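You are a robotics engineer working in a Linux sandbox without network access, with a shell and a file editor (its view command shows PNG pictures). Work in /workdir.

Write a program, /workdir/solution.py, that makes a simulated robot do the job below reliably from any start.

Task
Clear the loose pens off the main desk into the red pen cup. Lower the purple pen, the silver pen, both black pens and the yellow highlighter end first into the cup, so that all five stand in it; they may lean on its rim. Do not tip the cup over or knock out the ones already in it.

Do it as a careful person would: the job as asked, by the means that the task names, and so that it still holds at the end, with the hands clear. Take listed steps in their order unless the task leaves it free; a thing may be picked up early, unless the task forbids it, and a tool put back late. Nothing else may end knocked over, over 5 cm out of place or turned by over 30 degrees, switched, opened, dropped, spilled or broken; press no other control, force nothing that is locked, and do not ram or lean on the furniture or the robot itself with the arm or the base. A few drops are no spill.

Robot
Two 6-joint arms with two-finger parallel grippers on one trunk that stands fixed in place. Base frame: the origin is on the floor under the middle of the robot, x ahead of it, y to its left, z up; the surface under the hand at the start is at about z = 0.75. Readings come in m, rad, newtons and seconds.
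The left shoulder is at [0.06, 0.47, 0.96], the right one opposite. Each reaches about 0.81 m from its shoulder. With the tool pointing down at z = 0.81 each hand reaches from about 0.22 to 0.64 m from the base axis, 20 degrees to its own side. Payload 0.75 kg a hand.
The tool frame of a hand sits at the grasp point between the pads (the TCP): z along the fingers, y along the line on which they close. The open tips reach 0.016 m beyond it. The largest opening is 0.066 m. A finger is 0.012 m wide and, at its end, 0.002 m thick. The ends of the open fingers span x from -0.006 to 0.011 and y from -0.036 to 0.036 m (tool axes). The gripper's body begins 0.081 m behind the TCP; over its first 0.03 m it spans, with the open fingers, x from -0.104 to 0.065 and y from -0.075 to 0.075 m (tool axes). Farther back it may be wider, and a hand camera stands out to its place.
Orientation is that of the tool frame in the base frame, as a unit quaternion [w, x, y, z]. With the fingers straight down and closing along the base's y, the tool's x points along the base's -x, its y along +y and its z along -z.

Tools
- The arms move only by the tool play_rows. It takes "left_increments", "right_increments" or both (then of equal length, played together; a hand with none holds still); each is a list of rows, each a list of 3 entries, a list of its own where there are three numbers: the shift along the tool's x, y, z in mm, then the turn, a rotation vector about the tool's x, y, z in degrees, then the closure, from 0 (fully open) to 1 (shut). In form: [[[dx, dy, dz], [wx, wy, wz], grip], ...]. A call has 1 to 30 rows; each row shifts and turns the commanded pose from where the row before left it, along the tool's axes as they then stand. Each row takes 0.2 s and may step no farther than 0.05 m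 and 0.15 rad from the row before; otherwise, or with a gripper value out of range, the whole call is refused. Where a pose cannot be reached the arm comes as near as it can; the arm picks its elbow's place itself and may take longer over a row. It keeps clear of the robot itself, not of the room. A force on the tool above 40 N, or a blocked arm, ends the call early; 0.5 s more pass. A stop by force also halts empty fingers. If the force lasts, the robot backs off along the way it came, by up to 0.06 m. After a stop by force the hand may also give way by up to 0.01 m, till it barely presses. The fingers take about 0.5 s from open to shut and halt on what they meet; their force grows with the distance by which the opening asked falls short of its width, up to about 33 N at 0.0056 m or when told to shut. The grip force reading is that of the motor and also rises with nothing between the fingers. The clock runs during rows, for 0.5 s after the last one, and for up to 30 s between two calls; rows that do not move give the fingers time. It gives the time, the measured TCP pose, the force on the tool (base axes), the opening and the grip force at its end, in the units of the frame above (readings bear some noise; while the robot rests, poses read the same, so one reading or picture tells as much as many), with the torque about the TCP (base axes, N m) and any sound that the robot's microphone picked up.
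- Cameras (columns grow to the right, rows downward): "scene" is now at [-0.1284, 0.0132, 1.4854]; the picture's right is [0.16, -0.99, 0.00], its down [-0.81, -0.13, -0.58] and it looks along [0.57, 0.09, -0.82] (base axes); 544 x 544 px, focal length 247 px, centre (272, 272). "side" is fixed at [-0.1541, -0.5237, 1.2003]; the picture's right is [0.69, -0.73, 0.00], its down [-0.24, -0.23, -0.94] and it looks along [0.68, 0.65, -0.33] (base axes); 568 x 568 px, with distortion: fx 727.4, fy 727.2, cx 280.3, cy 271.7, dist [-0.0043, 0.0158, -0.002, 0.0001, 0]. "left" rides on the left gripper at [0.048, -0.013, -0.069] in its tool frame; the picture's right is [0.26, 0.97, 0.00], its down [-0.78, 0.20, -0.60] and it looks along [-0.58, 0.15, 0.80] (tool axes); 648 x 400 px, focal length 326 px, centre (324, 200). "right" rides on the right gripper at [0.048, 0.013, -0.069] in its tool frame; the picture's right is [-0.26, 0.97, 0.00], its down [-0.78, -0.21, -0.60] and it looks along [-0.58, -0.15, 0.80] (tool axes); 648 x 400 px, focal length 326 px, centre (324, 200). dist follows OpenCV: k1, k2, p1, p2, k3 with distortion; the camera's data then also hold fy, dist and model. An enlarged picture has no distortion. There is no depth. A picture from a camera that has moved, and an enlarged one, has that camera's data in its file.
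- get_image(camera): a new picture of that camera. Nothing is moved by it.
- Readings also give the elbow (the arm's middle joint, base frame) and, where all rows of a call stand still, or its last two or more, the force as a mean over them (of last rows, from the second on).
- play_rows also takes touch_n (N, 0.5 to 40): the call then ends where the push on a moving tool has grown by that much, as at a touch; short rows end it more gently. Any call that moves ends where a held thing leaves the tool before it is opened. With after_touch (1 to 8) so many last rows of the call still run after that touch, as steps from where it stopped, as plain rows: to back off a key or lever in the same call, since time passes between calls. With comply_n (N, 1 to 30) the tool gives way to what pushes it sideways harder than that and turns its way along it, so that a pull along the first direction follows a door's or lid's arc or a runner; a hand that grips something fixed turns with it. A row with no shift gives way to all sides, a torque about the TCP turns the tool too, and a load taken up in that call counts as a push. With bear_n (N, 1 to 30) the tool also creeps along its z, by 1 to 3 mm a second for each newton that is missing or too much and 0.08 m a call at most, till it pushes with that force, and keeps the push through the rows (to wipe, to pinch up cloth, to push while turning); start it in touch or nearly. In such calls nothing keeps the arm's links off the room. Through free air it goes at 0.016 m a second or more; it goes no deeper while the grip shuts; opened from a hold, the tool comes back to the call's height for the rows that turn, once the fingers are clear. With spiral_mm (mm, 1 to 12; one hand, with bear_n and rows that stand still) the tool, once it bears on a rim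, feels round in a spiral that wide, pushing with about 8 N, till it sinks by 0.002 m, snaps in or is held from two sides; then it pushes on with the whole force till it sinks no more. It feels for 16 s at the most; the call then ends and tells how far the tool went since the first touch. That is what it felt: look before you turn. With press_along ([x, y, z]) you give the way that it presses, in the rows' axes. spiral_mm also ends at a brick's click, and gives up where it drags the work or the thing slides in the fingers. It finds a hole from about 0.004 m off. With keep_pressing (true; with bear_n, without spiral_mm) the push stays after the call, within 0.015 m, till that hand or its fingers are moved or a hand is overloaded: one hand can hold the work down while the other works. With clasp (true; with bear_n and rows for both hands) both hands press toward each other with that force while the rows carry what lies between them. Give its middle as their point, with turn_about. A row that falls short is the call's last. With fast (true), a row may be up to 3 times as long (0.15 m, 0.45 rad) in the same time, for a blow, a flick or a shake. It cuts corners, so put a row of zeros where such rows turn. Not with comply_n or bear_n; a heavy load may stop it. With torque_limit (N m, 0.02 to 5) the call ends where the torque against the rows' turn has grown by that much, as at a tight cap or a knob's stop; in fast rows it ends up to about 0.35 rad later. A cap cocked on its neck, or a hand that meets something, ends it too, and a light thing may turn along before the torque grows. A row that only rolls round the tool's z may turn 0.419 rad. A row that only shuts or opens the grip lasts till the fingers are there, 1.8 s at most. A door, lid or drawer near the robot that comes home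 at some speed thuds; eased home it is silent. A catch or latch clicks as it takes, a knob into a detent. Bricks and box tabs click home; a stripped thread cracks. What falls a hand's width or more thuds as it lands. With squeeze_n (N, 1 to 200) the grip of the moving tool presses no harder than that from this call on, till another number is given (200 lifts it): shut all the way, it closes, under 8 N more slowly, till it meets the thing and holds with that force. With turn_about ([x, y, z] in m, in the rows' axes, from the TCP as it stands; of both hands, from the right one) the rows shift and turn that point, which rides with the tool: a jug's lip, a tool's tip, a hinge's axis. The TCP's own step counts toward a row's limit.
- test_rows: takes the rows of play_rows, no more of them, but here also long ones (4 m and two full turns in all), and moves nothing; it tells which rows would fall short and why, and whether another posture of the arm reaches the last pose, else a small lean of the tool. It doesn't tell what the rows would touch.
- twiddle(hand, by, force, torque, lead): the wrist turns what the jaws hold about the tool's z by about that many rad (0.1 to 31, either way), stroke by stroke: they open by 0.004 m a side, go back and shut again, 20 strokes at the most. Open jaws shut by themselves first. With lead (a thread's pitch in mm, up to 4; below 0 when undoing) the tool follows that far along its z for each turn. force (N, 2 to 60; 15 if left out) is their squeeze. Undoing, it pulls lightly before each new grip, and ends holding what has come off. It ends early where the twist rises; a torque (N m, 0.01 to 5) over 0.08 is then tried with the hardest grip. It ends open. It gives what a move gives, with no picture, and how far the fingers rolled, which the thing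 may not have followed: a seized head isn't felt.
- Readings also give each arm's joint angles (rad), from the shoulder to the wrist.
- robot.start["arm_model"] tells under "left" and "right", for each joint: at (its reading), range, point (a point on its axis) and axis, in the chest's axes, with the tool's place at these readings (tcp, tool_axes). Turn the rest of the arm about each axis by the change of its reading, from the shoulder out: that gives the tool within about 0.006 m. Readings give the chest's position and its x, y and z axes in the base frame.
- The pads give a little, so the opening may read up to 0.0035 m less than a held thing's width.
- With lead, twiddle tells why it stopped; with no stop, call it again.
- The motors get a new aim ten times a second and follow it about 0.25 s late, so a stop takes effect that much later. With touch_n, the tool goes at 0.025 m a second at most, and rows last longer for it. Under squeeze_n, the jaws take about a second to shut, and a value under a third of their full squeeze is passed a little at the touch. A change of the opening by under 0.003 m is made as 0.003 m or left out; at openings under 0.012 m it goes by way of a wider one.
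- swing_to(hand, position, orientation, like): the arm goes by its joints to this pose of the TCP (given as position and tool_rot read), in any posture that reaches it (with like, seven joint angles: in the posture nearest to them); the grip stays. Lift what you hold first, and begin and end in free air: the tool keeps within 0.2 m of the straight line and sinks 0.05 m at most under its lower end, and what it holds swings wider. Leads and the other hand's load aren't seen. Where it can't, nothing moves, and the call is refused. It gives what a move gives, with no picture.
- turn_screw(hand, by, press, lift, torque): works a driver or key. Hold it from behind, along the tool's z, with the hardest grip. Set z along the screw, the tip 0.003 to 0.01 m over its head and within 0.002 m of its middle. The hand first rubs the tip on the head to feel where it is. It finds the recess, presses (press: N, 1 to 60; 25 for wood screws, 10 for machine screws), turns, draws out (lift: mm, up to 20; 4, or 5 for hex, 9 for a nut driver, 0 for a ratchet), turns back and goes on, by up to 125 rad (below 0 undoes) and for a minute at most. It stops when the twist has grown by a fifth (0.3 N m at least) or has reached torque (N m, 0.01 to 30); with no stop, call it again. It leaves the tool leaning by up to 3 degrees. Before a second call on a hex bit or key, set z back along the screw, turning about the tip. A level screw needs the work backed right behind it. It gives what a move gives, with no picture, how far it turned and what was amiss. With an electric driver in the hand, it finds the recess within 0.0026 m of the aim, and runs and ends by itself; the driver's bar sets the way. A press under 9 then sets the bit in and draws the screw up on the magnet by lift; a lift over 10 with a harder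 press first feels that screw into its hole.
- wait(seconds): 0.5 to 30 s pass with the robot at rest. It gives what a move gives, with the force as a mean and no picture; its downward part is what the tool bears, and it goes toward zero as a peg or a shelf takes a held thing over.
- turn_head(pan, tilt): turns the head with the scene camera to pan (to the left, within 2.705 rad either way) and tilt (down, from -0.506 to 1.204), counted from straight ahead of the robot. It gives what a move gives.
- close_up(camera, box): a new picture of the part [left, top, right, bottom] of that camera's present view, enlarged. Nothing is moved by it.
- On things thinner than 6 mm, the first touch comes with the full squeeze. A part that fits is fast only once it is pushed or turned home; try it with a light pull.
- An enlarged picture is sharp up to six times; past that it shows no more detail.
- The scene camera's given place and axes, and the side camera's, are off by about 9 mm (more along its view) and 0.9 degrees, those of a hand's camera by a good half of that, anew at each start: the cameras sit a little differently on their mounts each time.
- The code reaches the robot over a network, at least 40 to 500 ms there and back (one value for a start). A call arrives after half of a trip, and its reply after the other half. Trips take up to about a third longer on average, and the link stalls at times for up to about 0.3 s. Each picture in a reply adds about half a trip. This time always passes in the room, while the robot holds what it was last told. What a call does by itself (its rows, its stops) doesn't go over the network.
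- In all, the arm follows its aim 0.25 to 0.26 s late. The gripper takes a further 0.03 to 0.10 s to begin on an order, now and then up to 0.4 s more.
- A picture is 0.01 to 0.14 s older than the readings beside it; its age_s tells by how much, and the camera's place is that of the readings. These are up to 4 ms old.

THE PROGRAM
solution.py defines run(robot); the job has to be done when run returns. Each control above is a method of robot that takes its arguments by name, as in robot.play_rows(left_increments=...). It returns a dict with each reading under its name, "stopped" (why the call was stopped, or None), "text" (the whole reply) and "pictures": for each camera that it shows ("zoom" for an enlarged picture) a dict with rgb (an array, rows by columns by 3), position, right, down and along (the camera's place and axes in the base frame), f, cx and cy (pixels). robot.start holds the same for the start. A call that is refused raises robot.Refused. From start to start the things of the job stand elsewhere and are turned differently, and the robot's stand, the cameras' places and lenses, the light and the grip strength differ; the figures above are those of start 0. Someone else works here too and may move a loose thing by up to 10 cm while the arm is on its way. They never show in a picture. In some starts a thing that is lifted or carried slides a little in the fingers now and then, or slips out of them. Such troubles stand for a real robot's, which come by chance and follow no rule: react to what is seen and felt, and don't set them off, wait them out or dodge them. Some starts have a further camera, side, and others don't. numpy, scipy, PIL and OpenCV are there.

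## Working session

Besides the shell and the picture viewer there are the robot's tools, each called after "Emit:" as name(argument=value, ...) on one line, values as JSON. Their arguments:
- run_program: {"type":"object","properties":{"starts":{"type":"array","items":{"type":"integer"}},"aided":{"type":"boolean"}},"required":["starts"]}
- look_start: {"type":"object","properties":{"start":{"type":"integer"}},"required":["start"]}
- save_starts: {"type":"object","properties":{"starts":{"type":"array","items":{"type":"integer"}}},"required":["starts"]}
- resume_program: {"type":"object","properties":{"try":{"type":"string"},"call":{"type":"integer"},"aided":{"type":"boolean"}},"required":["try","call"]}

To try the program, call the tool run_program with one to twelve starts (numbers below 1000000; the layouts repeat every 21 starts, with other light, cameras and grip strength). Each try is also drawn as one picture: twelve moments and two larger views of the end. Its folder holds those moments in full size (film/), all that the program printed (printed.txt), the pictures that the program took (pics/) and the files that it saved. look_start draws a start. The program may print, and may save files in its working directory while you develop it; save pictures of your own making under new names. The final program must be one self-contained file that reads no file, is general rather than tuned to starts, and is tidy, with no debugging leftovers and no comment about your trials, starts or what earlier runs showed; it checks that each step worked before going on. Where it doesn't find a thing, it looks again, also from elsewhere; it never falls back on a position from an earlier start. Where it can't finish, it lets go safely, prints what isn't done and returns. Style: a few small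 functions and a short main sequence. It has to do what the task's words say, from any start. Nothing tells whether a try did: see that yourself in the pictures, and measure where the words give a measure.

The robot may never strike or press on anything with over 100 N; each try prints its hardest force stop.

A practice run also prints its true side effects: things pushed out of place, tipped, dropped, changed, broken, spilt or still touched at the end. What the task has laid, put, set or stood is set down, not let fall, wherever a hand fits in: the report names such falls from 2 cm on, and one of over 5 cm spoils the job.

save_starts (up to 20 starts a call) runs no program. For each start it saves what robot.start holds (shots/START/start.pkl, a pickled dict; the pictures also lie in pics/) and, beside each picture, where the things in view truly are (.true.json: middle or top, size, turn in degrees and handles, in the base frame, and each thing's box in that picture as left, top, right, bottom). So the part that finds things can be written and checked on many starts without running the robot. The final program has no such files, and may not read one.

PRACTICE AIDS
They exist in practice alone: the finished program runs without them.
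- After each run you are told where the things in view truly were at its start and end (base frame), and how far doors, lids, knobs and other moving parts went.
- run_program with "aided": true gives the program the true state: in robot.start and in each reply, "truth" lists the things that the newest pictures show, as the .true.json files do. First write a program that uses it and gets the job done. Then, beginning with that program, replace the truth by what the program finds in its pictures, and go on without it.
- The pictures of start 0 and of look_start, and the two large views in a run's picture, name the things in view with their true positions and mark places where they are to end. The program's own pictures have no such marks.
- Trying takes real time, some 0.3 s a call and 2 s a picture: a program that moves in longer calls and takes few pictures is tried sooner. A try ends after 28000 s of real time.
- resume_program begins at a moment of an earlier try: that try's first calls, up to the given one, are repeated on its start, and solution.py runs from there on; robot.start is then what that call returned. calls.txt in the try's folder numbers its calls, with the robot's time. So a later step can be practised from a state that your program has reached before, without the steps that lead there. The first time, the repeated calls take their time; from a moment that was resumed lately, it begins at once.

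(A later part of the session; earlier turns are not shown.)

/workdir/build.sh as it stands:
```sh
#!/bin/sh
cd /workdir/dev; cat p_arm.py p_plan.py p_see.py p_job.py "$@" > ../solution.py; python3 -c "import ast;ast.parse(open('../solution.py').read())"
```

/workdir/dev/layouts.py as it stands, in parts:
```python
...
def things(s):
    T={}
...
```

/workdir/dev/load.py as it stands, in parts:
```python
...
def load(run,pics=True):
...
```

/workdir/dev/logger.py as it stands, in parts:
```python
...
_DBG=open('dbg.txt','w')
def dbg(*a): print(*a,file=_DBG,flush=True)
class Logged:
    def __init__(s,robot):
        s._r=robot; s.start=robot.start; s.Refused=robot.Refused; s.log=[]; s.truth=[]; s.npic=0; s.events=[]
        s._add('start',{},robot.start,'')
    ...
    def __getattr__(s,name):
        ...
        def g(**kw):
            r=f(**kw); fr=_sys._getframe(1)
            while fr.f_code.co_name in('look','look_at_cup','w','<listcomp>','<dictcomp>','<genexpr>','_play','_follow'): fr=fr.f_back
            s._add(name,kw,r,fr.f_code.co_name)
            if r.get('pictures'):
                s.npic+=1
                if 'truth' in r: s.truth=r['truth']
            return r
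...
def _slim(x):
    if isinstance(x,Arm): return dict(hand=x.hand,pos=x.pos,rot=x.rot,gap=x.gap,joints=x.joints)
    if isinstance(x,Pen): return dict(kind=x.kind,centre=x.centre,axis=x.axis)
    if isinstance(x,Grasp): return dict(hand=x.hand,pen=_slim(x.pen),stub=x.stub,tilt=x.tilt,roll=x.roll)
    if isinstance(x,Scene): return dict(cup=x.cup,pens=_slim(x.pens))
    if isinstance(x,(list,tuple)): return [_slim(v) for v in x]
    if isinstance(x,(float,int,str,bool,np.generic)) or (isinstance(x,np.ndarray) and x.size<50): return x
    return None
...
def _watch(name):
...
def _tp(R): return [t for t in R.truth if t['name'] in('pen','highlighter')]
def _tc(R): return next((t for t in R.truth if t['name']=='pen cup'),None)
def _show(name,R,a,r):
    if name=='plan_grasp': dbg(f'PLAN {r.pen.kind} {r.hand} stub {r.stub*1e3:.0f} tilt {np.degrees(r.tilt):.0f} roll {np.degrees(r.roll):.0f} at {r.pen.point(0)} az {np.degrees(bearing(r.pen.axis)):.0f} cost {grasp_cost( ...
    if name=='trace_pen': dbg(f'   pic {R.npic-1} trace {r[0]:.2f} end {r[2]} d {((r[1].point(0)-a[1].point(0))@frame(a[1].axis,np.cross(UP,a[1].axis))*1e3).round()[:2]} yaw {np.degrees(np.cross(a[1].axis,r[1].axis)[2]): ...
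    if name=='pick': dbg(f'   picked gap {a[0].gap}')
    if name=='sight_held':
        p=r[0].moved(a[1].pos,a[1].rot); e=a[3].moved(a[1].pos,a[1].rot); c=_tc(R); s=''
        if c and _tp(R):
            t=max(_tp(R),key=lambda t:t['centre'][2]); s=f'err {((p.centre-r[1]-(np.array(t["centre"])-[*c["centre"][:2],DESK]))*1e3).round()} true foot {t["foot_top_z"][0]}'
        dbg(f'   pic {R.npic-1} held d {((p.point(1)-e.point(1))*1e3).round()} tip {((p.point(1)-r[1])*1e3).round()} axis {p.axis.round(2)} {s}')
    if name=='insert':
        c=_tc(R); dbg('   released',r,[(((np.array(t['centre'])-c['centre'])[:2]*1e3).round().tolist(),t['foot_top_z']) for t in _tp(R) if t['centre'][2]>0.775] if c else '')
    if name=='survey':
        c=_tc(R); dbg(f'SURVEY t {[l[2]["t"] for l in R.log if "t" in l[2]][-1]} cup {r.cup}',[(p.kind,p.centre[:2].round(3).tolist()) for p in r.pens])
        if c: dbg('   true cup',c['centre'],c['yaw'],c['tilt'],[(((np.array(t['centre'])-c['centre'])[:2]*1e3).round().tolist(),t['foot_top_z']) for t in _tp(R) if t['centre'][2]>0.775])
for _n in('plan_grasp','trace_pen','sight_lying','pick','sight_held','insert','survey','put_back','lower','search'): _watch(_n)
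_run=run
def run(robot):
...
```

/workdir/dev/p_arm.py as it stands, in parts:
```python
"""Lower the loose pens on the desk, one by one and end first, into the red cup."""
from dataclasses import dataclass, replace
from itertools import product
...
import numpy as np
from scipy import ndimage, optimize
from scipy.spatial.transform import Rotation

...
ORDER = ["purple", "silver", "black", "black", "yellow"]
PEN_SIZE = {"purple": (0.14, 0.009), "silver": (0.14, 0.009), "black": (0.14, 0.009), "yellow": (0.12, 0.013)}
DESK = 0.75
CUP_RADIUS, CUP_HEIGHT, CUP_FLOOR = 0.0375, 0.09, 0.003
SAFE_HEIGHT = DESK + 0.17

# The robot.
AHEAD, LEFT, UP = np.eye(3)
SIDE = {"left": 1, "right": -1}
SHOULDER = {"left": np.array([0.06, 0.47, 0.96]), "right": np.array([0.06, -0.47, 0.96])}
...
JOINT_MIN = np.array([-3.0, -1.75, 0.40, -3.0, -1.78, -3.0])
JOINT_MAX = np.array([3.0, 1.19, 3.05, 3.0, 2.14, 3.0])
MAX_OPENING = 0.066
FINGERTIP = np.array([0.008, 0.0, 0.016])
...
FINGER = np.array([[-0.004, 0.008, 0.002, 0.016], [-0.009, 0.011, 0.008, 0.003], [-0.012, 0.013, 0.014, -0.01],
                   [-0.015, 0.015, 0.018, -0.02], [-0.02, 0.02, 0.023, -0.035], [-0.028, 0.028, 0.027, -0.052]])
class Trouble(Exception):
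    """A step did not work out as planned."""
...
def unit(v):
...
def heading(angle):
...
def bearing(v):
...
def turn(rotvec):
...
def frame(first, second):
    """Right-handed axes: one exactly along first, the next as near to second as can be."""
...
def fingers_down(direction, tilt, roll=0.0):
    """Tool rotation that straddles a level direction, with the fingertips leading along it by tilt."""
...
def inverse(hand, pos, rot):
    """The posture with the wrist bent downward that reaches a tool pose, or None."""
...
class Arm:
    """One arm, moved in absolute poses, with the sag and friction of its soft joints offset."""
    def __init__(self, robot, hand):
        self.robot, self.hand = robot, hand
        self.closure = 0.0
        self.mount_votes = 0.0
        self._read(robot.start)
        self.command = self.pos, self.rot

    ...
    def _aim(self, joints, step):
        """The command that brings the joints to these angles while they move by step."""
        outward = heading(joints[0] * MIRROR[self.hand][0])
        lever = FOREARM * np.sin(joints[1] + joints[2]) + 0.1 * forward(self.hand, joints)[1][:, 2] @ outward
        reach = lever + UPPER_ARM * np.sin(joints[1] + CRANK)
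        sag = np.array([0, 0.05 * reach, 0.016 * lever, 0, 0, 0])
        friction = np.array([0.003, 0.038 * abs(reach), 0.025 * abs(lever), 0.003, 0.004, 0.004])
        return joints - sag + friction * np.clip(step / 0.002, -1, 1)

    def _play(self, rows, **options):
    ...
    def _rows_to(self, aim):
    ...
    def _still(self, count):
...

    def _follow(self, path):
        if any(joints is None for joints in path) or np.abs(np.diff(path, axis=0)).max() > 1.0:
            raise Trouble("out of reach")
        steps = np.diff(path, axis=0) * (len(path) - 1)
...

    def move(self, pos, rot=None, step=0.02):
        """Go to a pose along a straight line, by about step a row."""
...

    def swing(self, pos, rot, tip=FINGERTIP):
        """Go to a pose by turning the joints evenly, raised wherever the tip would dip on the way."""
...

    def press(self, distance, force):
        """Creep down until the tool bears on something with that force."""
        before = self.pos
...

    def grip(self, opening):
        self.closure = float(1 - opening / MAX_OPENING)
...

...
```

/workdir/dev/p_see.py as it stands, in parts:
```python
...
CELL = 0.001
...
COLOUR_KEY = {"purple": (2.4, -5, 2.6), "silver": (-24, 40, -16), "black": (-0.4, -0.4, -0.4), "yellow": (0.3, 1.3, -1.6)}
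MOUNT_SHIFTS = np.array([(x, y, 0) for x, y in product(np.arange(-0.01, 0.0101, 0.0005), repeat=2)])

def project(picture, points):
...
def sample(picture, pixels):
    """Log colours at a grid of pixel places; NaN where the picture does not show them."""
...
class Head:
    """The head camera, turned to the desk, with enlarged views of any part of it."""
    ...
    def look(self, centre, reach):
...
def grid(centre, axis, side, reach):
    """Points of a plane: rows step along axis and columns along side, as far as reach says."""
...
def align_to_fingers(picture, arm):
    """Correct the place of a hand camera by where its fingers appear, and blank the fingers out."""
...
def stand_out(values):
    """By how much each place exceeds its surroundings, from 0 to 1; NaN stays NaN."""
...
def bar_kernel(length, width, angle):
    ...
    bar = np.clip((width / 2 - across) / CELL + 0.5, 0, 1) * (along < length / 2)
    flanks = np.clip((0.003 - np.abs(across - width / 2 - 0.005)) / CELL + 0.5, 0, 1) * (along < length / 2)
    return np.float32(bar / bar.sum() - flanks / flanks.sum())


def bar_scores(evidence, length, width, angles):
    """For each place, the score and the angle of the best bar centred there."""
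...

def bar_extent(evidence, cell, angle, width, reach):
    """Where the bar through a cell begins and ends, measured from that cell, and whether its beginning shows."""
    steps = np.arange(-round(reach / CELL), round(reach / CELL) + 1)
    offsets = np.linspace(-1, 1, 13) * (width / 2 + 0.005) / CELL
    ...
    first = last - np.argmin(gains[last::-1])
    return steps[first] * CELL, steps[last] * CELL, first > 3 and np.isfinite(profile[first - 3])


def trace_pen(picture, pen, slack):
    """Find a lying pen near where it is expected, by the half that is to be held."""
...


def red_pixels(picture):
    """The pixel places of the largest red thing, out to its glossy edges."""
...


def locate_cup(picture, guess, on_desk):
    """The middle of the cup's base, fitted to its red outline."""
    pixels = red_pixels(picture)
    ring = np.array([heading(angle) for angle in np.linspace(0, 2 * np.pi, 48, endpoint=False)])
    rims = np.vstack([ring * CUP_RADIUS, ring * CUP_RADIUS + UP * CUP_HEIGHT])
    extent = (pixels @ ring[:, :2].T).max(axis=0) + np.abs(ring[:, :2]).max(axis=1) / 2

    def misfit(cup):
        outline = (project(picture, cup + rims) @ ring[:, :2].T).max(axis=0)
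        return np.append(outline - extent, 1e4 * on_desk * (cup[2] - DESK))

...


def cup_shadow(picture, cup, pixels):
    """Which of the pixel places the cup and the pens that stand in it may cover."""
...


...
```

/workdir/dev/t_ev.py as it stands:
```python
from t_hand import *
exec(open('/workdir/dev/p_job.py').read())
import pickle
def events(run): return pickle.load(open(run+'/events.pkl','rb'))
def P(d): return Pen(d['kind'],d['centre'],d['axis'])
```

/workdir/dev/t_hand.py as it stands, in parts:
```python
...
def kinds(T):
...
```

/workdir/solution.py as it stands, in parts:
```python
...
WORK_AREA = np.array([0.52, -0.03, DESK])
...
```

View /workdir/v/b.png

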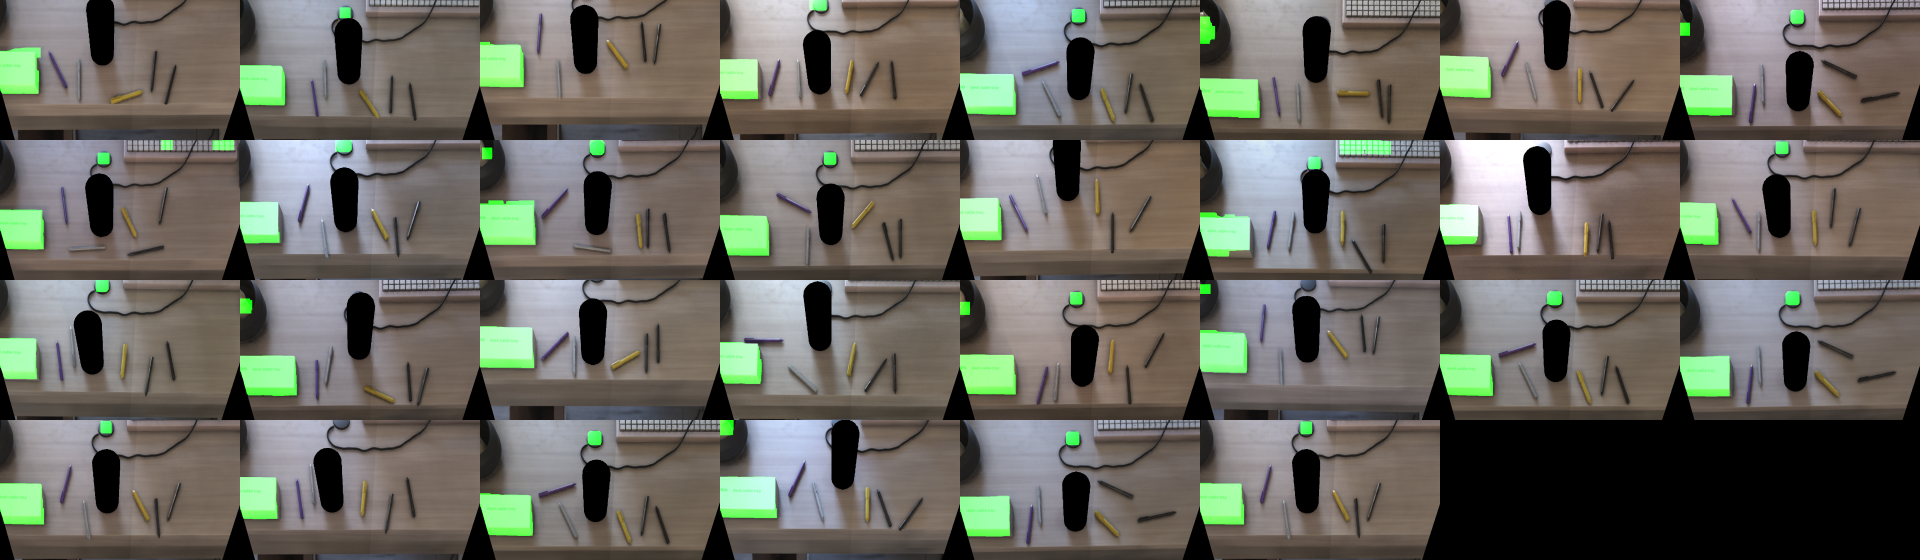

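View /workdir/v/a.png

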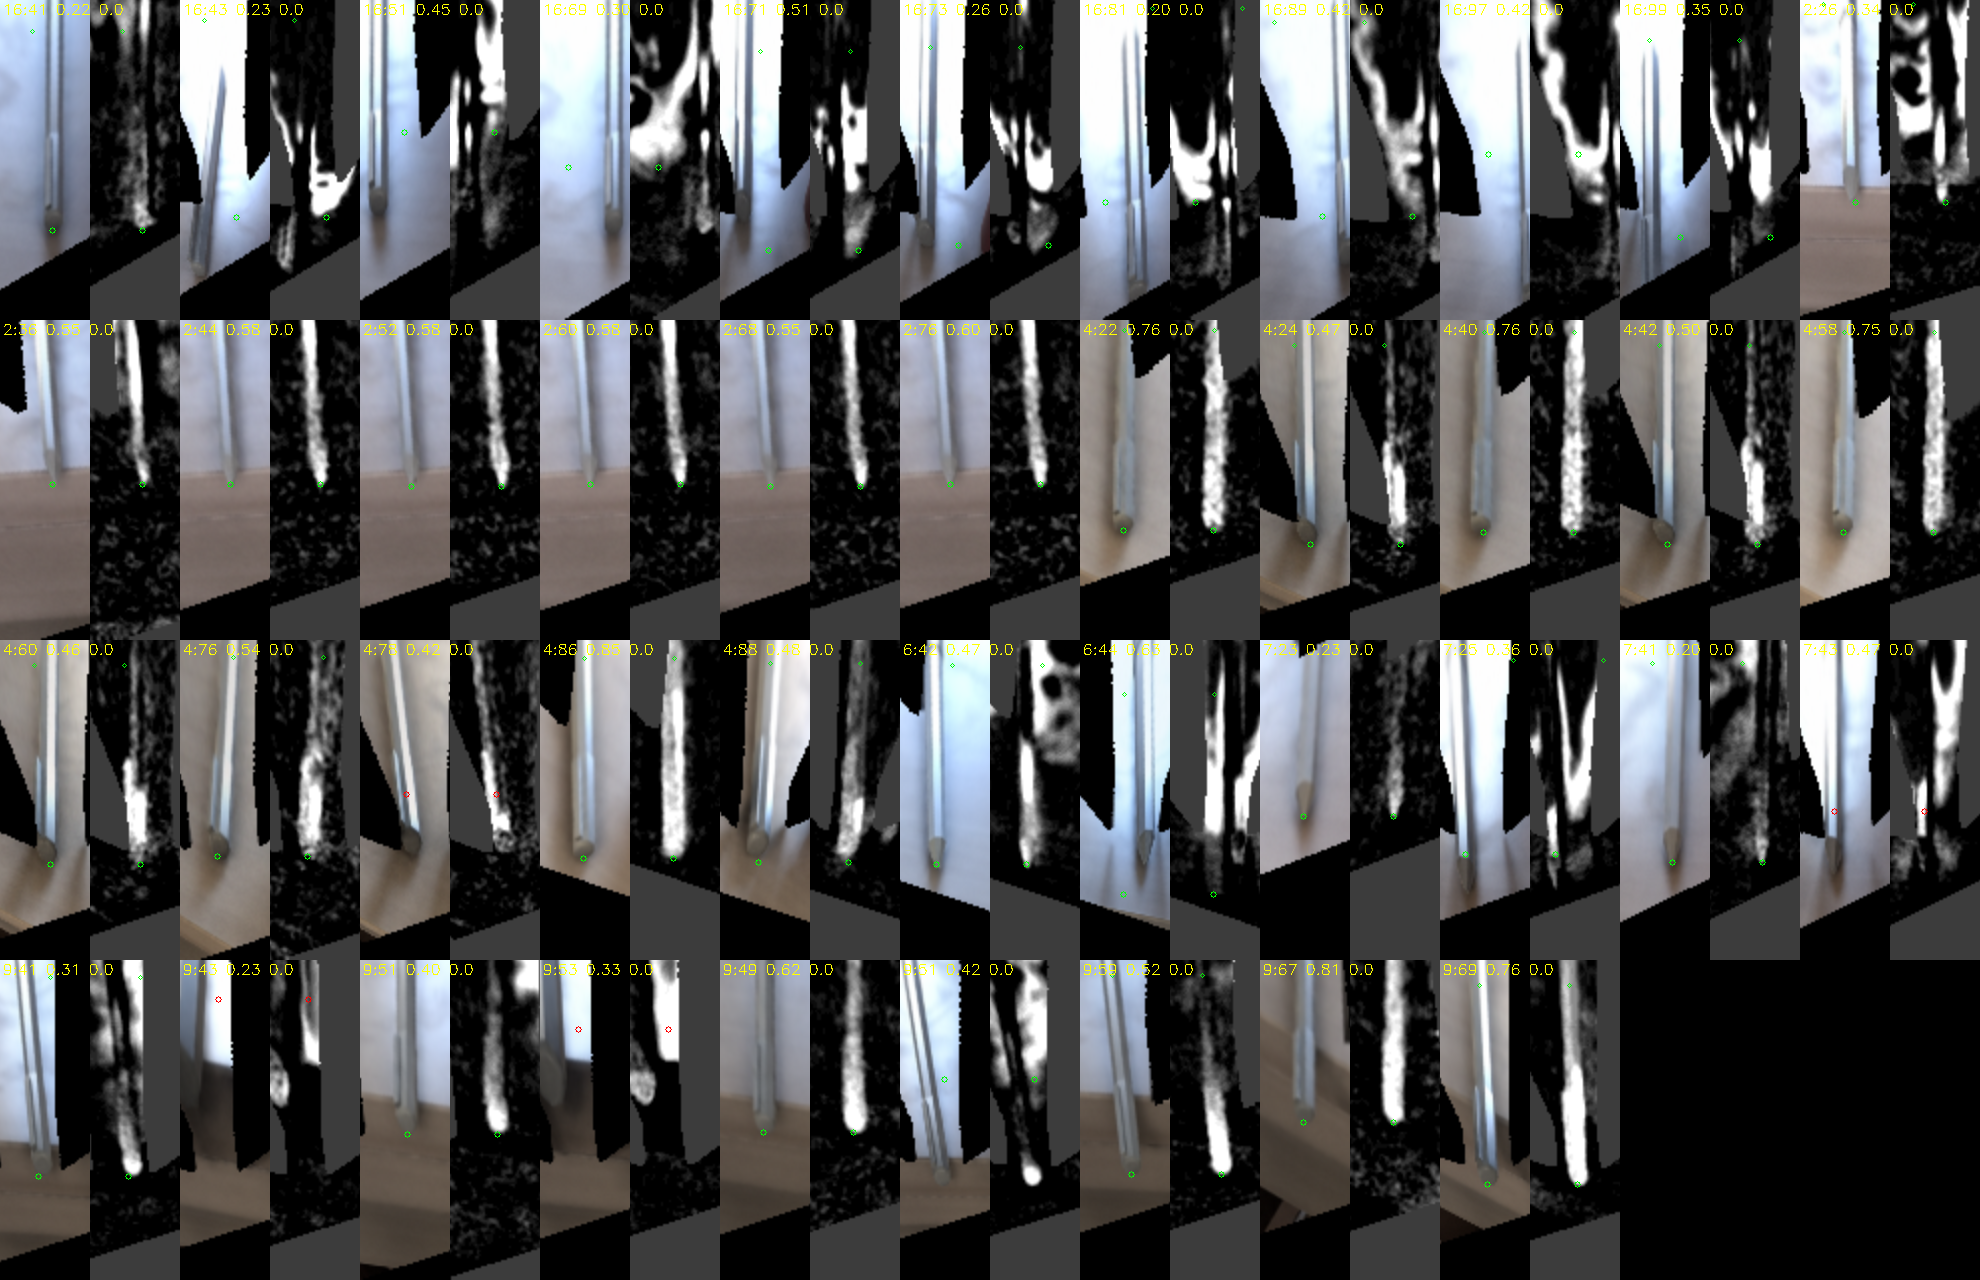

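```bash
cd /workdir/dev; mkdir -p old; cp p_arm.py p_plan.py p_job.py old/; mv p_see_old.py old/p_see.py; python3 - <<'E'
s=open('p_arm.py').read()
s=s.replace('''        self.mount_votes = 0.0
''','''        self.mount_votes = 0.0
        self.extra_sag, self.extra_friction = np.zeros((2, 6))
''')
s=s.replace('''        return joints - sag + friction * np.clip(step / 0.002, -1, 1)
''','''        return joints - sag - self.extra_sag + (friction + self.extra_friction) * np.clip(step / 0.002, -1, 1)
''')
a=s.index('    def _follow(self, path):'); b=s.index('    def move(self')
s=s[:a]+'''    def _follow(self, path, learn=True):
        """Pass through these postures, and learn from what the joints then still lack."""
        if any(joints is None for joints in path) or np.abs(np.diff(path, axis=0)).max() > 1.0:
            raise Trouble("out of reach")
        steps = np.diff(path, axis=0) * (len(path) - 1)
        aims = [self._aim(joints, step) for joints, step in zip(path, [steps[0], *steps])]
        self._play([row for aim in aims for row in self._rows_to(aim)] + self._still(2))
        lack = learn * np.clip(path[-1] - self.joints, -0.008, 0.008) * (np.abs(steps[-1]) > 0.01)
        self.extra_sag -= 0.25 * lack
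        self.extra_friction += 0.25 * lack * np.sign(steps[-1])

'''+s[b:]
a=s.index('    def press(self'); b=s.index('    def grip(self')
s=s[:a]+'''    def descend(self, pos, rot, heights):
        """Come down on a pose by way of these heights over it, until the hand no longer follows."""
        self.move(pos + UP * heights[0], rot)
        path = [inverse(self.hand, pos + UP * height, rot) for height in heights]
        for k, step in enumerate(-np.diff(heights)):
            before = self.pos[2]
            self._follow(path[k:k + 2], learn=False)
            if k and before - self.pos[2] < step / 2:
                return

    def rise(self, tip=FINGERTIP):
        """Go straight up until the tip is above everything on the desk."""
        lack = SAFE_HEIGHT - (self.pos + self.rot @ tip)[2]
        if lack > 0.005:
            self.move(self.pos + UP * lack)

'''+s[b:]
open('p_arm.py','w').write(s)
E
cat > p_plan.py <<'E'
# ---------------------------------------------------------------- planning

STUBS = {"purple": (0.025, 0.035, 0.045), "silver": (0.025, 0.035, 0.045), "black": (0.025, 0.035, 0.045),
         "yellow": (0.019, 0.027)}
FINGER_ROOM = 0.017
HOVER = 0.15
STANDBY = 0.155


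@dataclass
class Pen:
    kind: str
    centre: np.ndarray
    axis: np.ndarray

    @property
    def length(self):
        return PEN_SIZE[self.kind][0]

    @property
    def width(self):
        return PEN_SIZE[self.kind][1]

    def point(self, share):
        """A point on the axis: 0 is the end to be held, 1 the end that goes in first."""
        return self.centre + np.multiply.outer(np.asarray(share) - 0.5, self.axis) * self.length

    def moved(self, pos, rot=np.eye(3)):
        return Pen(self.kind, pos + rot @ self.centre, rot @ self.axis)

    def seen_from(self, pos, rot):
        return self.moved(-rot.T @ pos, rot.T)


@dataclass
class Scene:
    """The desk as the head camera has it."""
    cup: np.ndarray
    pens: list
    clutter: np.ndarray
    overview: dict


@dataclass
class Grasp:
    hand: str
    pen: Pen
    stub: float
    tilt: float
    roll: float

    def pose(self, back=0.0):
        """The tool pose with the fingertips on the desk astride the pen, or back from there with its end in view."""
        rot = fingers_down(self.pen.axis, self.tilt, self.roll)
        spot = self.pen.point(self.stub / self.pen.length) - UP * self.pen.width / 2
        return spot - rot @ (FINGERTIP + [-(self.stub + 0.01) * (back / HOVER) ** 1.5, 0, back]), rot

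    def overhead(self, back=0.0):
        pos, rot = self.pose(back)
        return pos + UP * max(0, SAFE_HEIGHT - (pos + rot @ FINGERTIP)[2]), rot

    def held(self):
        """The pen in the tool frame."""
        return self.pen.seen_from(*self.pose())


def hand_outline(opening):
    """Points on the fingers, their rail and the camera mounts, in the tool frame."""
    fingers = [(x, side * (opening / 2 + thick), z) for *xs, thick, z in FINGER for x in xs for side in (-1, 1)]
    rail = list(product((-0.02, 0.02), np.linspace(-0.075, 0.075, 7), [-0.075]))
    mounts = [(x, y, z) for y in (-0.026, 0.026) for x, z in
              ((0.04, -0.07), (0.065, -0.07), (0.065, -0.095), (-0.06, -0.09), (-0.104, -0.09), (-0.13, -0.12))]
    return np.array(fingers + rail + mounts)


def crowding(points, spots, radius, height, margin):
    """By how much the points come closer than margin to upright columns that stand on the spots."""
    if not len(spots):
        return 0.0
    out = spatial.distance.cdist(points[:, :2], np.asarray(spots)[:, :2]).min(axis=1) - radius
    over = points[:, 2] - DESK - height
    clearance = np.where((out > 0) & (over > 0), np.hypot(out, over), np.maximum(out, over))
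    return max(0.0, margin - clearance.min())


def awkwardness(hand, poses):
    """A cost that grows toward the limits of the arm; infinite if it cannot pass through the poses."""
    path = [inverse(hand, pos, rot) for pos, rot in poses]
    if any(joints is None for joints in path) or np.abs(np.diff(path, axis=0)).max() > 1.5:
        return np.inf
    room = np.minimum(path - JOINT_MIN, JOINT_MAX - path).min(axis=0)
    straight_wrist = np.maximum(0.45 - np.array(path)[:, 4], 0).max()
    return 8 * np.maximum([0, 0.1, 0.25, 0.9, 0.2, 0.3] - room, 0).sum() + 8 * straight_wrist


def standing_position(held, rot, cup):
    """Where the tool is when the held pen stands on the cup's floor and crosses the cup's middle."""
    return cup + UP * CUP_FLOOR + 0.05 * (rot @ held.axis) * [1, 1, 0] - rot @ held.point(1)


def plan_insertion(hand, held, scene):
    """Cost and tool rotation for standing a held pen in the cup: from the side, its top leaning away from the head."""
    options, outline = [], hand_outline(held.width)
    for angle, lean, pitch in product(*map(np.radians, ([55, 65, 75, 85, 95], [12, 6, 0, -8], [0, 8, 15]))):
        approach = heading(-SIDE[hand] * angle)
        rot = frame(unit(-UP - AHEAD * np.tan(lean) - approach * np.tan(pitch)), approach) @ frame(held.axis, UP).T
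        pos = standing_position(held, rot, scene.cup)
        cost = awkwardness(hand, [(pos + UP * rise, rot) for rise in (STANDBY + 0.02, 0.07, -0.015)])
        points = pos + outline @ rot.T
        options.append((cost + 2 * abs(angle - np.radians(75)) + 8 * (np.radians(12) - lean) + 5 * pitch
                        + 300 * crowding(points, scene.clutter, 0.005, 0.045, 0.015)
                        + 300 * max(0, DESK + 0.035 - points[:, 2].min()), rot))
    return min(options, key=lambda option: option[0])


def grasp_cost(grasp, scene):
    pos, rot = grasp.pose()
    poses = [grasp.overhead(HOVER), grasp.pose(HOVER), grasp.pose(0.06), grasp.pose(-0.015), grasp.overhead()]
    cost = awkwardness(grasp.hand, poses)
    if cost == np.inf:
        return cost
    outline = hand_outline(grasp.pen.width + FINGER_ROOM) @ rot.T
    points = np.vstack([outline + grasp.pose(back)[0] for back in (0, 0.025, 0.06, 0.1)]
                       + [outline + pos + 0.04 * UP, hand_outline(MAX_OPENING) @ rot.T + grasp.pose(HOVER)[0]])
    others = [p for pen in scene.pens if np.any(pen.centre != grasp.pen.centre) for p in pen.point(np.linspace(0, 1, 30))]
    return (cost + 4 * abs(grasp.tilt - np.radians(30)) + 60 * grasp.roll ** 2 + 100 * grasp.stub
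            + 3 * np.linalg.norm(pos - SHOULDER[grasp.hand])
            + 400 * crowding(points, [scene.cup], CUP_RADIUS, CUP_HEIGHT, 0.02)
            + 200 * crowding(points, [scene.cup + 0.015 * AHEAD], 0.048, 0.135, 0.015)
            + 300 * crowding(points, scene.clutter, 0.003, 0.045, 0.012)
            + 300 * crowding(points, others, 0.006, 0.011, 0.005))


def plan_grasp(kind, scene, failed):
    """The pen, the hand, the place on the pen and the lean of the fingers that leave the most room."""
    options = []
    for pen, hand, way, tilt in product(scene.pens, SIDE, (1, -1), np.radians([10, 20, 30, 38])):
        if pen.kind == kind:
            grasps = [Grasp(hand, replace(pen, axis=way * pen.axis), stub, tilt, roll)
                      for stub in STUBS[kind] for roll in np.radians([0, -7, 7, -13, 13])]
            repeats = sum(1 + (old.tilt == tilt) for old in failed
                          if old.hand == hand and np.linalg.norm(old.pen.point(0) - grasps[0].pen.point(0)) < 0.02)
            shared = plan_insertion(hand, grasps[0].held(), scene)[0] / 2 + 0.6 * repeats
            options += [(shared + grasp_cost(grasp, scene), grasp) for grasp in grasps]
    cost, grasp = min(options, key=lambda option: option[0])
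    if cost == np.inf:
        raise Trouble("neither hand reaches it")
    return grasp


def lookout_pose(hand, x=0.38):
    """Out of the head camera's way, with the hand's own camera on the middle of the desk."""
    pos = np.array([x, 0.34 * SIDE[hand], DESK + 0.29])
    return pos, fingers_down(heading(bearing(WORK_AREA - pos)), np.radians(18))


E
python3 - <<'E'
s=open('p_arm.py').read()
s=s.replace("from scipy import ndimage, optimize\n","from scipy import ndimage, optimize, spatial\n")
s=s.replace("SAFE_HEIGHT = DESK + 0.17\n","SAFE_HEIGHT = DESK + 0.17\nWORK_AREA = np.array([0.52, -0.03, DESK])\n")
open('p_arm.py','w').write(s)
s=open('p_see.py').read()
s=s.replace("np.abs(across - width / 2 - 0.005)) / CELL","np.abs(across - width / 2 - 0.006)) / CELL")
a=s.index('def trace_pen('); b=s.index('def red_pixels')
s=s[:a]+'''def colour_evidence(colours, kind):
    evidence = stand_out(colours @ np.float32(COLOUR_KEY[kind]))
    return ndimage.grey_closing(np.nan_to_num(evidence) ** 2, 5) + 0 * evidence if kind == "black" else evidence


def edge_evidence(picture, pixels):
    """Where sharp upright edges lie close together, as along a shiny pen and unlike along its shadow."""
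    smooth = cv2.GaussianBlur(picture["log"], (3, 9), 0)
    detail = cv2.GaussianBlur(np.abs(smooth - cv2.GaussianBlur(smooth, (7, 1), 0)), (5, 5), 0)
    detail = sample({"log": detail}, pixels).mean(axis=2)
    evidence = np.clip(np.nan_to_num(detail - 2 * np.nanmedian(detail)) / 0.012, 0, 1)
    return ndimage.grey_closing(evidence, (1, 7)) + 0 * detail


def best_bar(evidence, points, centre, reach, pen, swing):
    """Score, cell and angle of the bar that best fits part of a pen, the nearer to centre the better."""
    scores, angles = bar_scores(evidence, 0.6 * pen.length, pen.width, np.arange(-swing, swing + 0.01, 0.02))
    away = np.linalg.norm(points - centre, axis=2) / reach
    cell = np.unravel_index(np.argmax(scores * (1 - 0.3 * away ** 2).clip(0)), scores.shape)
    return scores[cell], cell, angles[cell]


def trace_lying(picture, pen, slack):
    """Find a lying pen near where it is expected, by the half that is to be held. Also tells if that end shows."""
    points = grid(pen.point(0.3), pen.axis, np.cross(UP, pen.axis), (0.075 + slack, 0.03 + slack))
    pixels = project(picture, points)
    evidence = edge_evidence(picture, pixels) if pen.kind == "silver" else colour_evidence(sample(picture, pixels), pen.kind)
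    score, cell, angle = best_bar(evidence, points, pen.point(0.3), slack, pen, swing=0.24)
    first, end_shows = bar_start(evidence, cell, angle, pen.width)
    axis = turn(UP * angle) @ pen.axis
    found = Pen(pen.kind, points[cell] + axis * (first + 0.002 + pen.length / 2), axis)
    if score < 0.25 or np.linalg.norm(found.point(0) - pen.point(0)) > slack + 0.015:
        raise Trouble("the pen is not where it was")
    return found, end_shows


def trace_held(picture, before, pen, normal):
    """Find the hanging pen in the plane of the finger pads, as a bar that an earlier picture lacks."""
    side = np.cross(normal, pen.axis)
    points = grid(pen.point(0.7), -pen.axis, side, (0.125, 0.08))
    now = sample(picture, project(picture, points))
    change = now - sample(before, project(before, points))
    change = np.abs(change - np.nanmedian(change, axis=(0, 1))).max(axis=2)
    scale = 8 if pen.kind == "silver" else 3
    contrast = np.max([stand_out(sign * scale * now[..., k]) for sign in (1, -1) for k in (0, 2)], axis=0)
    evidence = np.minimum(contrast, scale * change)
    score, cell, angle = best_bar(evidence, points, pen.point(0.7), 0.06, pen, swing=0.6)
    if score < 0.25:
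        raise Trouble("the held pen is not in sight")
    axis = pen.axis * np.cos(angle) - side * np.sin(angle)
    return Pen(pen.kind, points[cell] - axis * (bar_start(evidence, cell, angle, pen.width)[0] + pen.length / 2), axis)


'''+s[b:]
s=s.replace('''def bar_extent(evidence, cell, angle, width, reach):
    """Where the bar through a cell begins and ends, measured from that cell, and whether its beginning shows."""
    steps = np.arange(-round(reach / CELL), round(reach / CELL) + 1)''','''def bar_start(evidence, cell, angle, width):
    """Where the bar through a cell begins, measured from that cell, and whether that beginning shows."""
    steps = np.arange(-100, 101)''')
s=s.replace("return steps[first] * CELL, steps[last] * CELL, first > 3","return steps[first] * CELL, first > 3")
a=s.index('def cup_shadow(')
s=s[:a]+'''DESK_GRID = grid(WORK_AREA + 0.005 * UP, AHEAD, LEFT, (0.25, 0.43))


def desk_map(pictures, cup):
    """Log colours of the desk top as if from above; NaN where the cup and the pens in it may hide the desk."""
    merged = np.nan
    for picture in pictures:
        hidden = np.zeros(picture["log"].shape[:2], np.uint8)
        cv2.fillConvexPoly(hidden, cv2.convexHull(np.int32(project(picture, cup + cylinder(0.041, 0.14)))), 1)
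        shown = {"log": np.where(hidden[..., None], np.nan, picture["log"])}
        merged = np.where(np.isnan(merged), sample(shown, project(picture, DESK_GRID)), merged)
    return merged


def find_leads(colours):
    """Where dark lines run out of the map, as cables do and pens do not."""
    dark = stand_out(colours @ np.float32(COLOUR_KEY["black"]))
    unseen = ndimage.binary_dilation(np.isnan(dark), iterations=3, border_value=1)
    return ndimage.binary_dilation(ndimage.binary_propagation(unseen & (dark > 0.7), mask=dark > 0.7), iterations=4)


def find_pens(colours, expected):
    """The loose pens on a map of the desk. Those that are not expected there have to show more plainly."""
    pens, expected, colours, leads = [], list(expected), colours.copy(), find_leads(colours)
    for kind in ("yellow", "purple", "black", "black", "silver"):
        evidence = colour_evidence(colours, kind) * ~(leads & (kind in ("black", "silver")))
        scores, angles = bar_scores(evidence, *PEN_SIZE[kind], np.radians(np.arange(0, 180, 4)))
        scores[np.abs(DESK_GRID[..., 0] - WORK_AREA[0]) > 0.2] = 0
        cell = np.unravel_index(scores.argmax(), scores.shape)
        if scores[cell] > (0.3 if sum(pen.kind == kind for pen in pens) < expected.count(kind) else 0.5):
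            pens.append(Pen(kind, DESK_GRID[cell], heading(angles[cell])))
            along, _, across = np.abs((DESK_GRID - DESK_GRID[cell]) @ frame(pens[-1].axis, UP)).T
            colours[((along < pens[-1].length / 2 + 0.008) & (across < pens[-1].width / 2 + 0.004)).T] = np.nan
    return pens


def find_clutter(colours):
    """Points on the bulky things that are paler in tint than the desk."""
    tint = colours @ np.float32(COLOUR_KEY["silver"])
    tint = cv2.blur(np.nan_to_num(tint - np.nanmedian(tint)), (9, 9)).clip(0)
    bulky = ndimage.binary_opening(cv2.morphologyEx(tint, cv2.MORPH_TOPHAT, np.ones((201, 1))) > 0.45, np.ones((35, 35)))
    return DESK_GRID[::8, ::8][bulky[::8, ::8]]


'''
s=s.replace('''def locate_cup(picture, guess, on_desk):
    """The middle of the cup's base, fitted to its red outline."""
    pixels = red_pixels(picture)
    ring = np.array([heading(angle) for angle in np.linspace(0, 2 * np.pi, 48, endpoint=False)])
    rims = np.vstack([ring * CUP_RADIUS, ring * CUP_RADIUS + UP * CUP_HEIGHT])
    extent = (pixels @ ring[:, :2].T).max(axis=0) + np.abs(ring[:, :2]).max(axis=1) / 2

    def misfit(cup):
        outline = (project(picture, cup + rims) @ ring[:, :2].T).max(axis=0)
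''','''def cylinder(radius, height):
    return np.vstack([RING * radius, RING * radius + UP * height])


def locate_cup(picture, guess, on_desk):
    """The middle of the cup's base, fitted to its red outline."""
    pixels = red_pixels(picture)
    extent = (pixels @ RING[:, :2].T).max(axis=0) + np.abs(RING[:, :2]).max(axis=1) / 2

    def misfit(cup):
        outline = (project(picture, cup + cylinder(CUP_RADIUS, CUP_HEIGHT)) @ RING[:, :2].T).max(axis=0)
''')
s=s.replace("MOUNT_SHIFTS =","RING = np.array([heading(angle) for angle in np.linspace(0, 2 * np.pi, 48, endpoint=False)])\nMOUNT_SHIFTS =")
open('p_see.py','w').write(s)
E
cat > p_job.py <<'E'
# ---------------------------------------------------------------- the job

DESK_STEPS = [0.024, 0.013, 0.009, 0.005, 0.001, -0.003, -0.007, -0.011]
CUP_STEPS = [0.125, 0.1, 0.088, 0.076, 0.064, 0.054, 0.044, 0.036, 0.028, 0.02, 0.012, 0.004, -0.003]
TRIES = 5


def sight_cup(head, cup):
    """A picture of the cup and the space above it, and where the cup stands in that picture."""
    picture = head.look(cup + 0.12 * UP, 0.2)
    return picture, locate_cup(picture, cup, on_desk=True)


def park(arm, x=0.38):
    pos, rot = lookout_pose(arm.hand, x)
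    if arm.closure:
        arm.grip(MAX_OPENING)
    if np.linalg.norm(arm.pos - pos) > 0.03:
        arm.swing(pos, rot)


def survey(head, arms, to_do):
    """Clear the view and map the desk."""
    for arm in arms.values():
        park(arm)
    overview, cup = sight_cup(head, locate_cup(head.look(WORK_AREA, 0.3), WORK_AREA, on_desk=True))
    colours = desk_map([head.look(WORK_AREA + LEFT * y, 0.25) for y in (0.2, -0.2)], cup)
    return Scene(cup, find_pens(colours, to_do), find_clutter(colours), overview)


def search(arms, scene, to_do):
    """Look with the hands' cameras for pens that the head does not see, and add them to the scene."""
    for x, arm in product((0.38, 0.56), arms.values()):
        park(arm, x)
        picture = align_to_fingers(arm.look(), arm)
        try:
            picture["position"] = picture["position"] + scene.cup - locate_cup(picture, scene.cup, on_desk=False)
        except Trouble:
            continue
        scene.pens += [pen for pen in find_pens(desk_map([picture], scene.cup), to_do[:1])
                       if pen.kind not in [known.kind for known in scene.pens]]
        if to_do and to_do[0] in [pen.kind for pen in scene.pens]:
            break
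    for arm in arms.values():
        park(arm)


def rehearse(head, arm, held, rot, scene):
    """Take the empty hand to where it will lower the pen. Gives how much farther on it has the cup than the head."""
    offset = np.zeros(3)
    for _ in range(3):
        arm.swing(standing_position(held, rot, scene.cup + offset) + 0.11 * UP - 0.025 * rot[:, 2], rot)
        last, offset = offset, locate_cup(align_to_fingers(arm.look(), arm), scene.cup, on_desk=False) - scene.cup
        if np.linalg.norm(sight_cup(head, scene.cup)[1] - scene.cup) > 0.008 or np.linalg.norm(offset) > 0.06:
            raise Trouble("the cup is not where it was")
        if np.linalg.norm(offset - last) < 0.015:
            return offset
    raise Trouble("the hand does not see the cup steadily")


def sight_lying(arm, grasp, slack):
    """The grasp as the hand's camera corrects it, and whether the pen lay about where it was thought to."""
    pen, end_shows = trace_lying(align_to_fingers(arm.look(), arm), grasp.pen, slack)
    along, _, across = np.abs((pen.point(0) - grasp.pen.point(0)) @ frame(pen.axis, UP))
    return replace(grasp, pen=pen), end_shows and along < slack and across < slack / 2


def close_in(arm, grasp, back, slack):
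    for _ in range(3):
        arm.move(*grasp.pose(back))
        grasp, settled = sight_lying(arm, grasp, slack)
        if settled:
            break
    return grasp


def pick(arm, grasp):
    """Close in on the pen by sight, feel for the desk and grip. Gives the grasp as it was made."""
    arm.swing(*grasp.overhead(HOVER))
    grasp = close_in(arm, grasp, HOVER, 0.03)
    arm.grip(grasp.pen.width + FINGER_ROOM)
    grasp = close_in(arm, grasp, 0.06, 0.016)
    for _ in range(3):
        grasp = close_in(arm, grasp, 0.028, 0.01)
        pos, rot = grasp.pose()
        arm.descend(pos, rot, DESK_STEPS)
        felt = replace(grasp, pen=grasp.pen.moved(UP * max(-0.003, arm.pos[2] - pos[2])))
        felt = sight_lying(arm, felt, 0.01)[0]
        along, _, across = np.abs((felt.pose()[0] - arm.pos) @ frame(felt.pen.axis, UP))
        if along < 0.009 and across < 0.006:
            arm.grip(0)
            if abs(arm.gap - grasp.pen.width) > 0.0045:
                raise Trouble("the fingers did not close on the pen")
            return felt
    raise Trouble("the fingers did not come down astride the pen")


def sight_held(head, arm, held, offset, scene):
    """The held pen in the tool frame, as the head sees it. Also brings the cup's place up to date."""
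    if arm.gap < held.width - 0.005:
        raise Trouble("the pen slipped out")
    picture, scene.cup = sight_cup(head, scene.cup)
    pos = arm.pos - offset
    return trace_held(picture, scene.overview, held.moved(pos, arm.rot), arm.rot[:, 1]).seen_from(pos, arm.rot)


def line_up(head, arm, held, rot, offset, scene):
    """Bring the pen's tip over the cup by sight. Gives the pen in the tool frame and the tool's rotation."""
    for _ in range(5):
        arm.swing(standing_position(held, rot, scene.cup + offset) + UP * STANDBY, rot, held.point(1))
        last, held = held, sight_held(head, arm, held, offset, scene)
        if held.axis @ last.axis < np.cos(np.radians(10)):
            cost, rot = plan_insertion(arm.hand, held, scene)
            if cost > 12:
                raise Trouble("the pen cannot be stood up as it is held")
        elif np.linalg.norm((standing_position(held, arm.rot, scene.cup + offset) - arm.pos)[:2]) < 0.008:
            return held, rot
    raise Trouble("the pen did not come over the cup")


def insert(head, arm, held, rot, offset, scene):
    """Lower the pen until it stands in the cup; where something is in the way, try beside that."""
    for aside, allowed in ((0, 0.018), (0.011, 0.018), (-0.011, 0.03), (0, 0.04)):
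        arm.rise(held.point(1))
        held, rot = line_up(head, arm, held, rot, offset, scene)
        pos = standing_position(held, rot, scene.cup + offset) + LEFT * aside
        arm.descend(pos, rot, CUP_STEPS)
        if arm.pos[2] - pos[2] < allowed and np.linalg.norm(sight_cup(head, scene.cup)[1] - scene.cup) < 0.025:
            return
    raise Trouble("the pen does not go down into the cup")


def let_go(arm):
    arm.grip(0.03)
    arm.move(arm.pos - 0.05 * arm.rot[:, 2], step=0.01)
    arm.rise()


def put_back(arm, grasp):
    arm.rise(grasp.held().point(1))
    arm.swing(*grasp.overhead(), grasp.held().point(1))
    arm.descend(*grasp.pose(), [0.05, *DESK_STEPS])


def stow(head, arm, grasp, scene):
    """Take one pen from the desk to the cup. If that fails, the pen goes back and the hand ends clear."""
    rot = plan_insertion(arm.hand, grasp.held(), scene)[1]
    offset = rehearse(head, arm, grasp.held(), rot, scene)
    try:
        grasp = pick(arm, replace(grasp, pen=grasp.pen.moved(offset * [1, 1, 0])))
        try:
            insert(head, arm, grasp.pen.seen_from(arm.pos, arm.rot), rot, offset, scene)
        except Trouble:
            if arm.gap > 0.003:
                put_back(arm, grasp)
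            raise
    finally:
        let_go(arm)


def run(robot):
    head, arms = Head(robot), {hand: Arm(robot, hand) for hand in SIDE}
    to_do, given_up, failed, setbacks = list(ORDER), [], [], 0
    for _ in range(20):
        try:
            scene = survey(head, arms, to_do)
            if not to_do or to_do[0] not in [pen.kind for pen in scene.pens]:
                search(arms, scene, to_do)
            to_do += list((Counter(pen.kind for pen in scene.pens) - Counter(to_do + given_up)).elements())
            if not to_do:
                break
            if to_do[0] not in [pen.kind for pen in scene.pens]:
                raise Trouble("it is not in sight")
            failed.append(plan_grasp(to_do[0], scene, failed))
            stow(head, arms[failed[-1].hand], failed[-1], scene)
            to_do, setbacks = to_do[1:], 0
        except Trouble as trouble:
            print(f"{to_do[0] if to_do else 'last look'}: {trouble}")
            setbacks += 1
            if setbacks == TRIES:
                given_up, to_do, setbacks = given_up + to_do[:1], to_do[1:], 0
    for arm in arms.values():
        park(arm)
    print("Not in the cup: " + ", ".join(given_up + to_do) if given_up + to_do else "All five pens stand in the cup.")
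E
sed -i 's/^from dataclasses import/from collections import Counter\nfrom dataclasses import/' p_arm.py
python3 - <<'E'
s=open('logger.py').read()
s=s.replace("('look','look_at_cup','w',","('look','sight_cup','w',")
s=s.replace("if isinstance(x,Scene): return dict(cup=x.cup,pens=_slim(x.pens))","if isinstance(x,Scene): return dict(cup=x.cup.copy(),pens=_slim(x.pens))")
a=s.index("def _show(name"); b=s.index("_run=run")
s=s[:a]+'''def _mm(v): return (np.asarray(v)*1e3).round().astype(int).tolist()
def _incup(R):
    c=_tc(R); return [(_mm((np.array(t['centre'])-c['centre'])[:2]),_mm(t['foot_top_z'][0]-0.753)) for t in _tp(R) if t['centre'][2]>0.775] if c else ''
def _show(name,R,a,r):
    if name=='plan_grasp': dbg(f'PLAN {r.pen.kind} {r.hand} stub {r.stub*1e3:.0f} tilt {np.degrees(r.tilt):.0f} roll {np.degrees(r.roll):.0f} at {r.pen.point(0)[:2]} az {np.degrees(bearing(r.pen.axis)):.0f} cost {grasp_cost(r,a[1]):.1f} call {len(R.log)}')
    if name=='best_bar': R.score=r[0]
    if name=='trace_lying': _DBG.write(f' |p{R.npic-1} {R.score:.2f}{"" if r[1] else " noend"} {_mm((r[0].point(0)-a[1].point(0))@frame(a[1].axis,np.cross(UP,a[1].axis)))[:2]} {np.degrees(np.cross(a[1].axis,r[0].axis)[2]):.0f}d')
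    if name=='rehearse': dbg(f'   offset {_mm(r)} p{R.npic-2}')
    if name=='descend':
        f=[l[2] for l in R.log if 'left_position' in l[2]][-1][a[0].hand+'_ft_force']; _DBG.write(f' |down {_mm(a[0].pos-a[1])} F{f[2]:.0f}')
    if name=='pick': dbg(f' |gap {a[0].gap}')
    if name=='sight_held':
        arm=a[1]; p=r.moved(arm.pos-a[3],arm.rot); e=a[2].moved(arm.pos-a[3],arm.rot); c=_tc(R); s=''; cup=a[4].cup
        if c and _tp(R):
            t=max(_tp(R),key=lambda t:t['centre'][2]); s=f'err {_mm(p.centre-cup-(np.array(t["centre"])-[*c["centre"][:2],DESK]))}'
        dbg(f'   p{R.npic-1} held {R.score:.2f} d {_mm(p.point(1)-e.point(1))} tip {_mm(p.point(1)-cup)} axis {p.axis.round(2)} {s}')
    if name=='insert': dbg(' |released',_incup(R))
    if name in('survey','search'):
        sc=r or a[1]; c=_tc(R); dbg(f'{name.upper()} t {[l[2]["t"] for l in R.log if "t" in l[2]][-1]:.0f} cup {_mm(sc.cup[:2])}',''.join(p.kind[0] for p in sc.pens),*(['true',_mm(c['centre'][:2]),_incup(R)] if c else []))
for _n in('plan_grasp','best_bar','trace_lying','rehearse','pick','sight_held','insert','survey','put_back','search','stow','let_go'): _watch(_n)
descend=Arm.descend; _watch('descend'); Arm.descend=descend
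'''+s[b:]
s=s.replace("s.events=[]","s.events=[]; s.score=0")
open('logger.py','w').write(s)
E
cat > t_plan.py <<'E'
from t_ev import *
M=pickle.load(open('/tmp/maps.pkl','rb')); from layouts import things
for s,(tag,c,K) in enumerate(M[:21]):
    t=time.time(); c=np.float32(c); pens=find_pens(c,ORDER); K=[Pen(*k) for k in K]; T=things(s)
    err=max(min(np.linalg.norm((p.centre-k.centre)[:2]) for k in K if k.kind==p.kind) for p in pens)
    off=K[0].centre-kinds(T)[0][1]['centre']; cup=np.array([t['centre'] for t in T if t['name']=='pen cup'][0])+off; cup[2]=DESK
    sc=Scene(cup,pens,find_clutter(c),None); out=[]
    for kind in ORDER:
        g=plan_grasp(kind,sc,[]); pos,rot=g.pose(); held=g.held(); ci,R=plan_insertion(g.hand,held,sc)
        outline=hand_outline(g.pen.width+FINGER_ROOM); pts=np.vstack([outline@rot.T+p for p in(pos,pos-0.025*rot[:,2],pos-0.08*rot[:,2])])
        c1=0.1-crowding(pts,[sc.cup],CUP_RADIUS,CUP_HEIGHT,0.1); c2=0.1-crowding(pts,sc.clutter,0,0.042,0.1); d=R@held.axis
        out.append(f"{g.hand[0]} s{g.stub*1e3:.0f} t{np.degrees(g.tilt):.0f} r{np.degrees(g.roll):.0f} {min(c1,.099)*1e3:.0f}/{min(c2,.099)*1e3:.0f} c{grasp_cost(g,sc):.0f}+{ci:.0f}")
        sc.pens=[p for p in sc.pens if np.any(p.centre!=g.pen.centre)]
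    print(s,len(pens),f'e{err*1e3:.0f}',' | '.join(out),f'{time.time()-t:.0f}s')
E
python3 t_plan.py
```

```text
Traceback (most recent call last):
  File "/workdir/dev/t_plan.py", line 9, in <module>
    g=plan_grasp(kind,sc,[]); pos,rot=g.pose(); held=g.held(); ci,R=plan_insertion(g.hand,held,sc)
  File "<string>", line 346, in plan_grasp
  File "<string>", line 321, in grasp_cost
  File "<string>", line 290, in awkwardness
  File "<string>", line 91, in inverse
TypeError: ufunc 'hypot' not supported for the input types, and the inputs could not be safely coerced to any supported types according to the casting rule ''safe''
```

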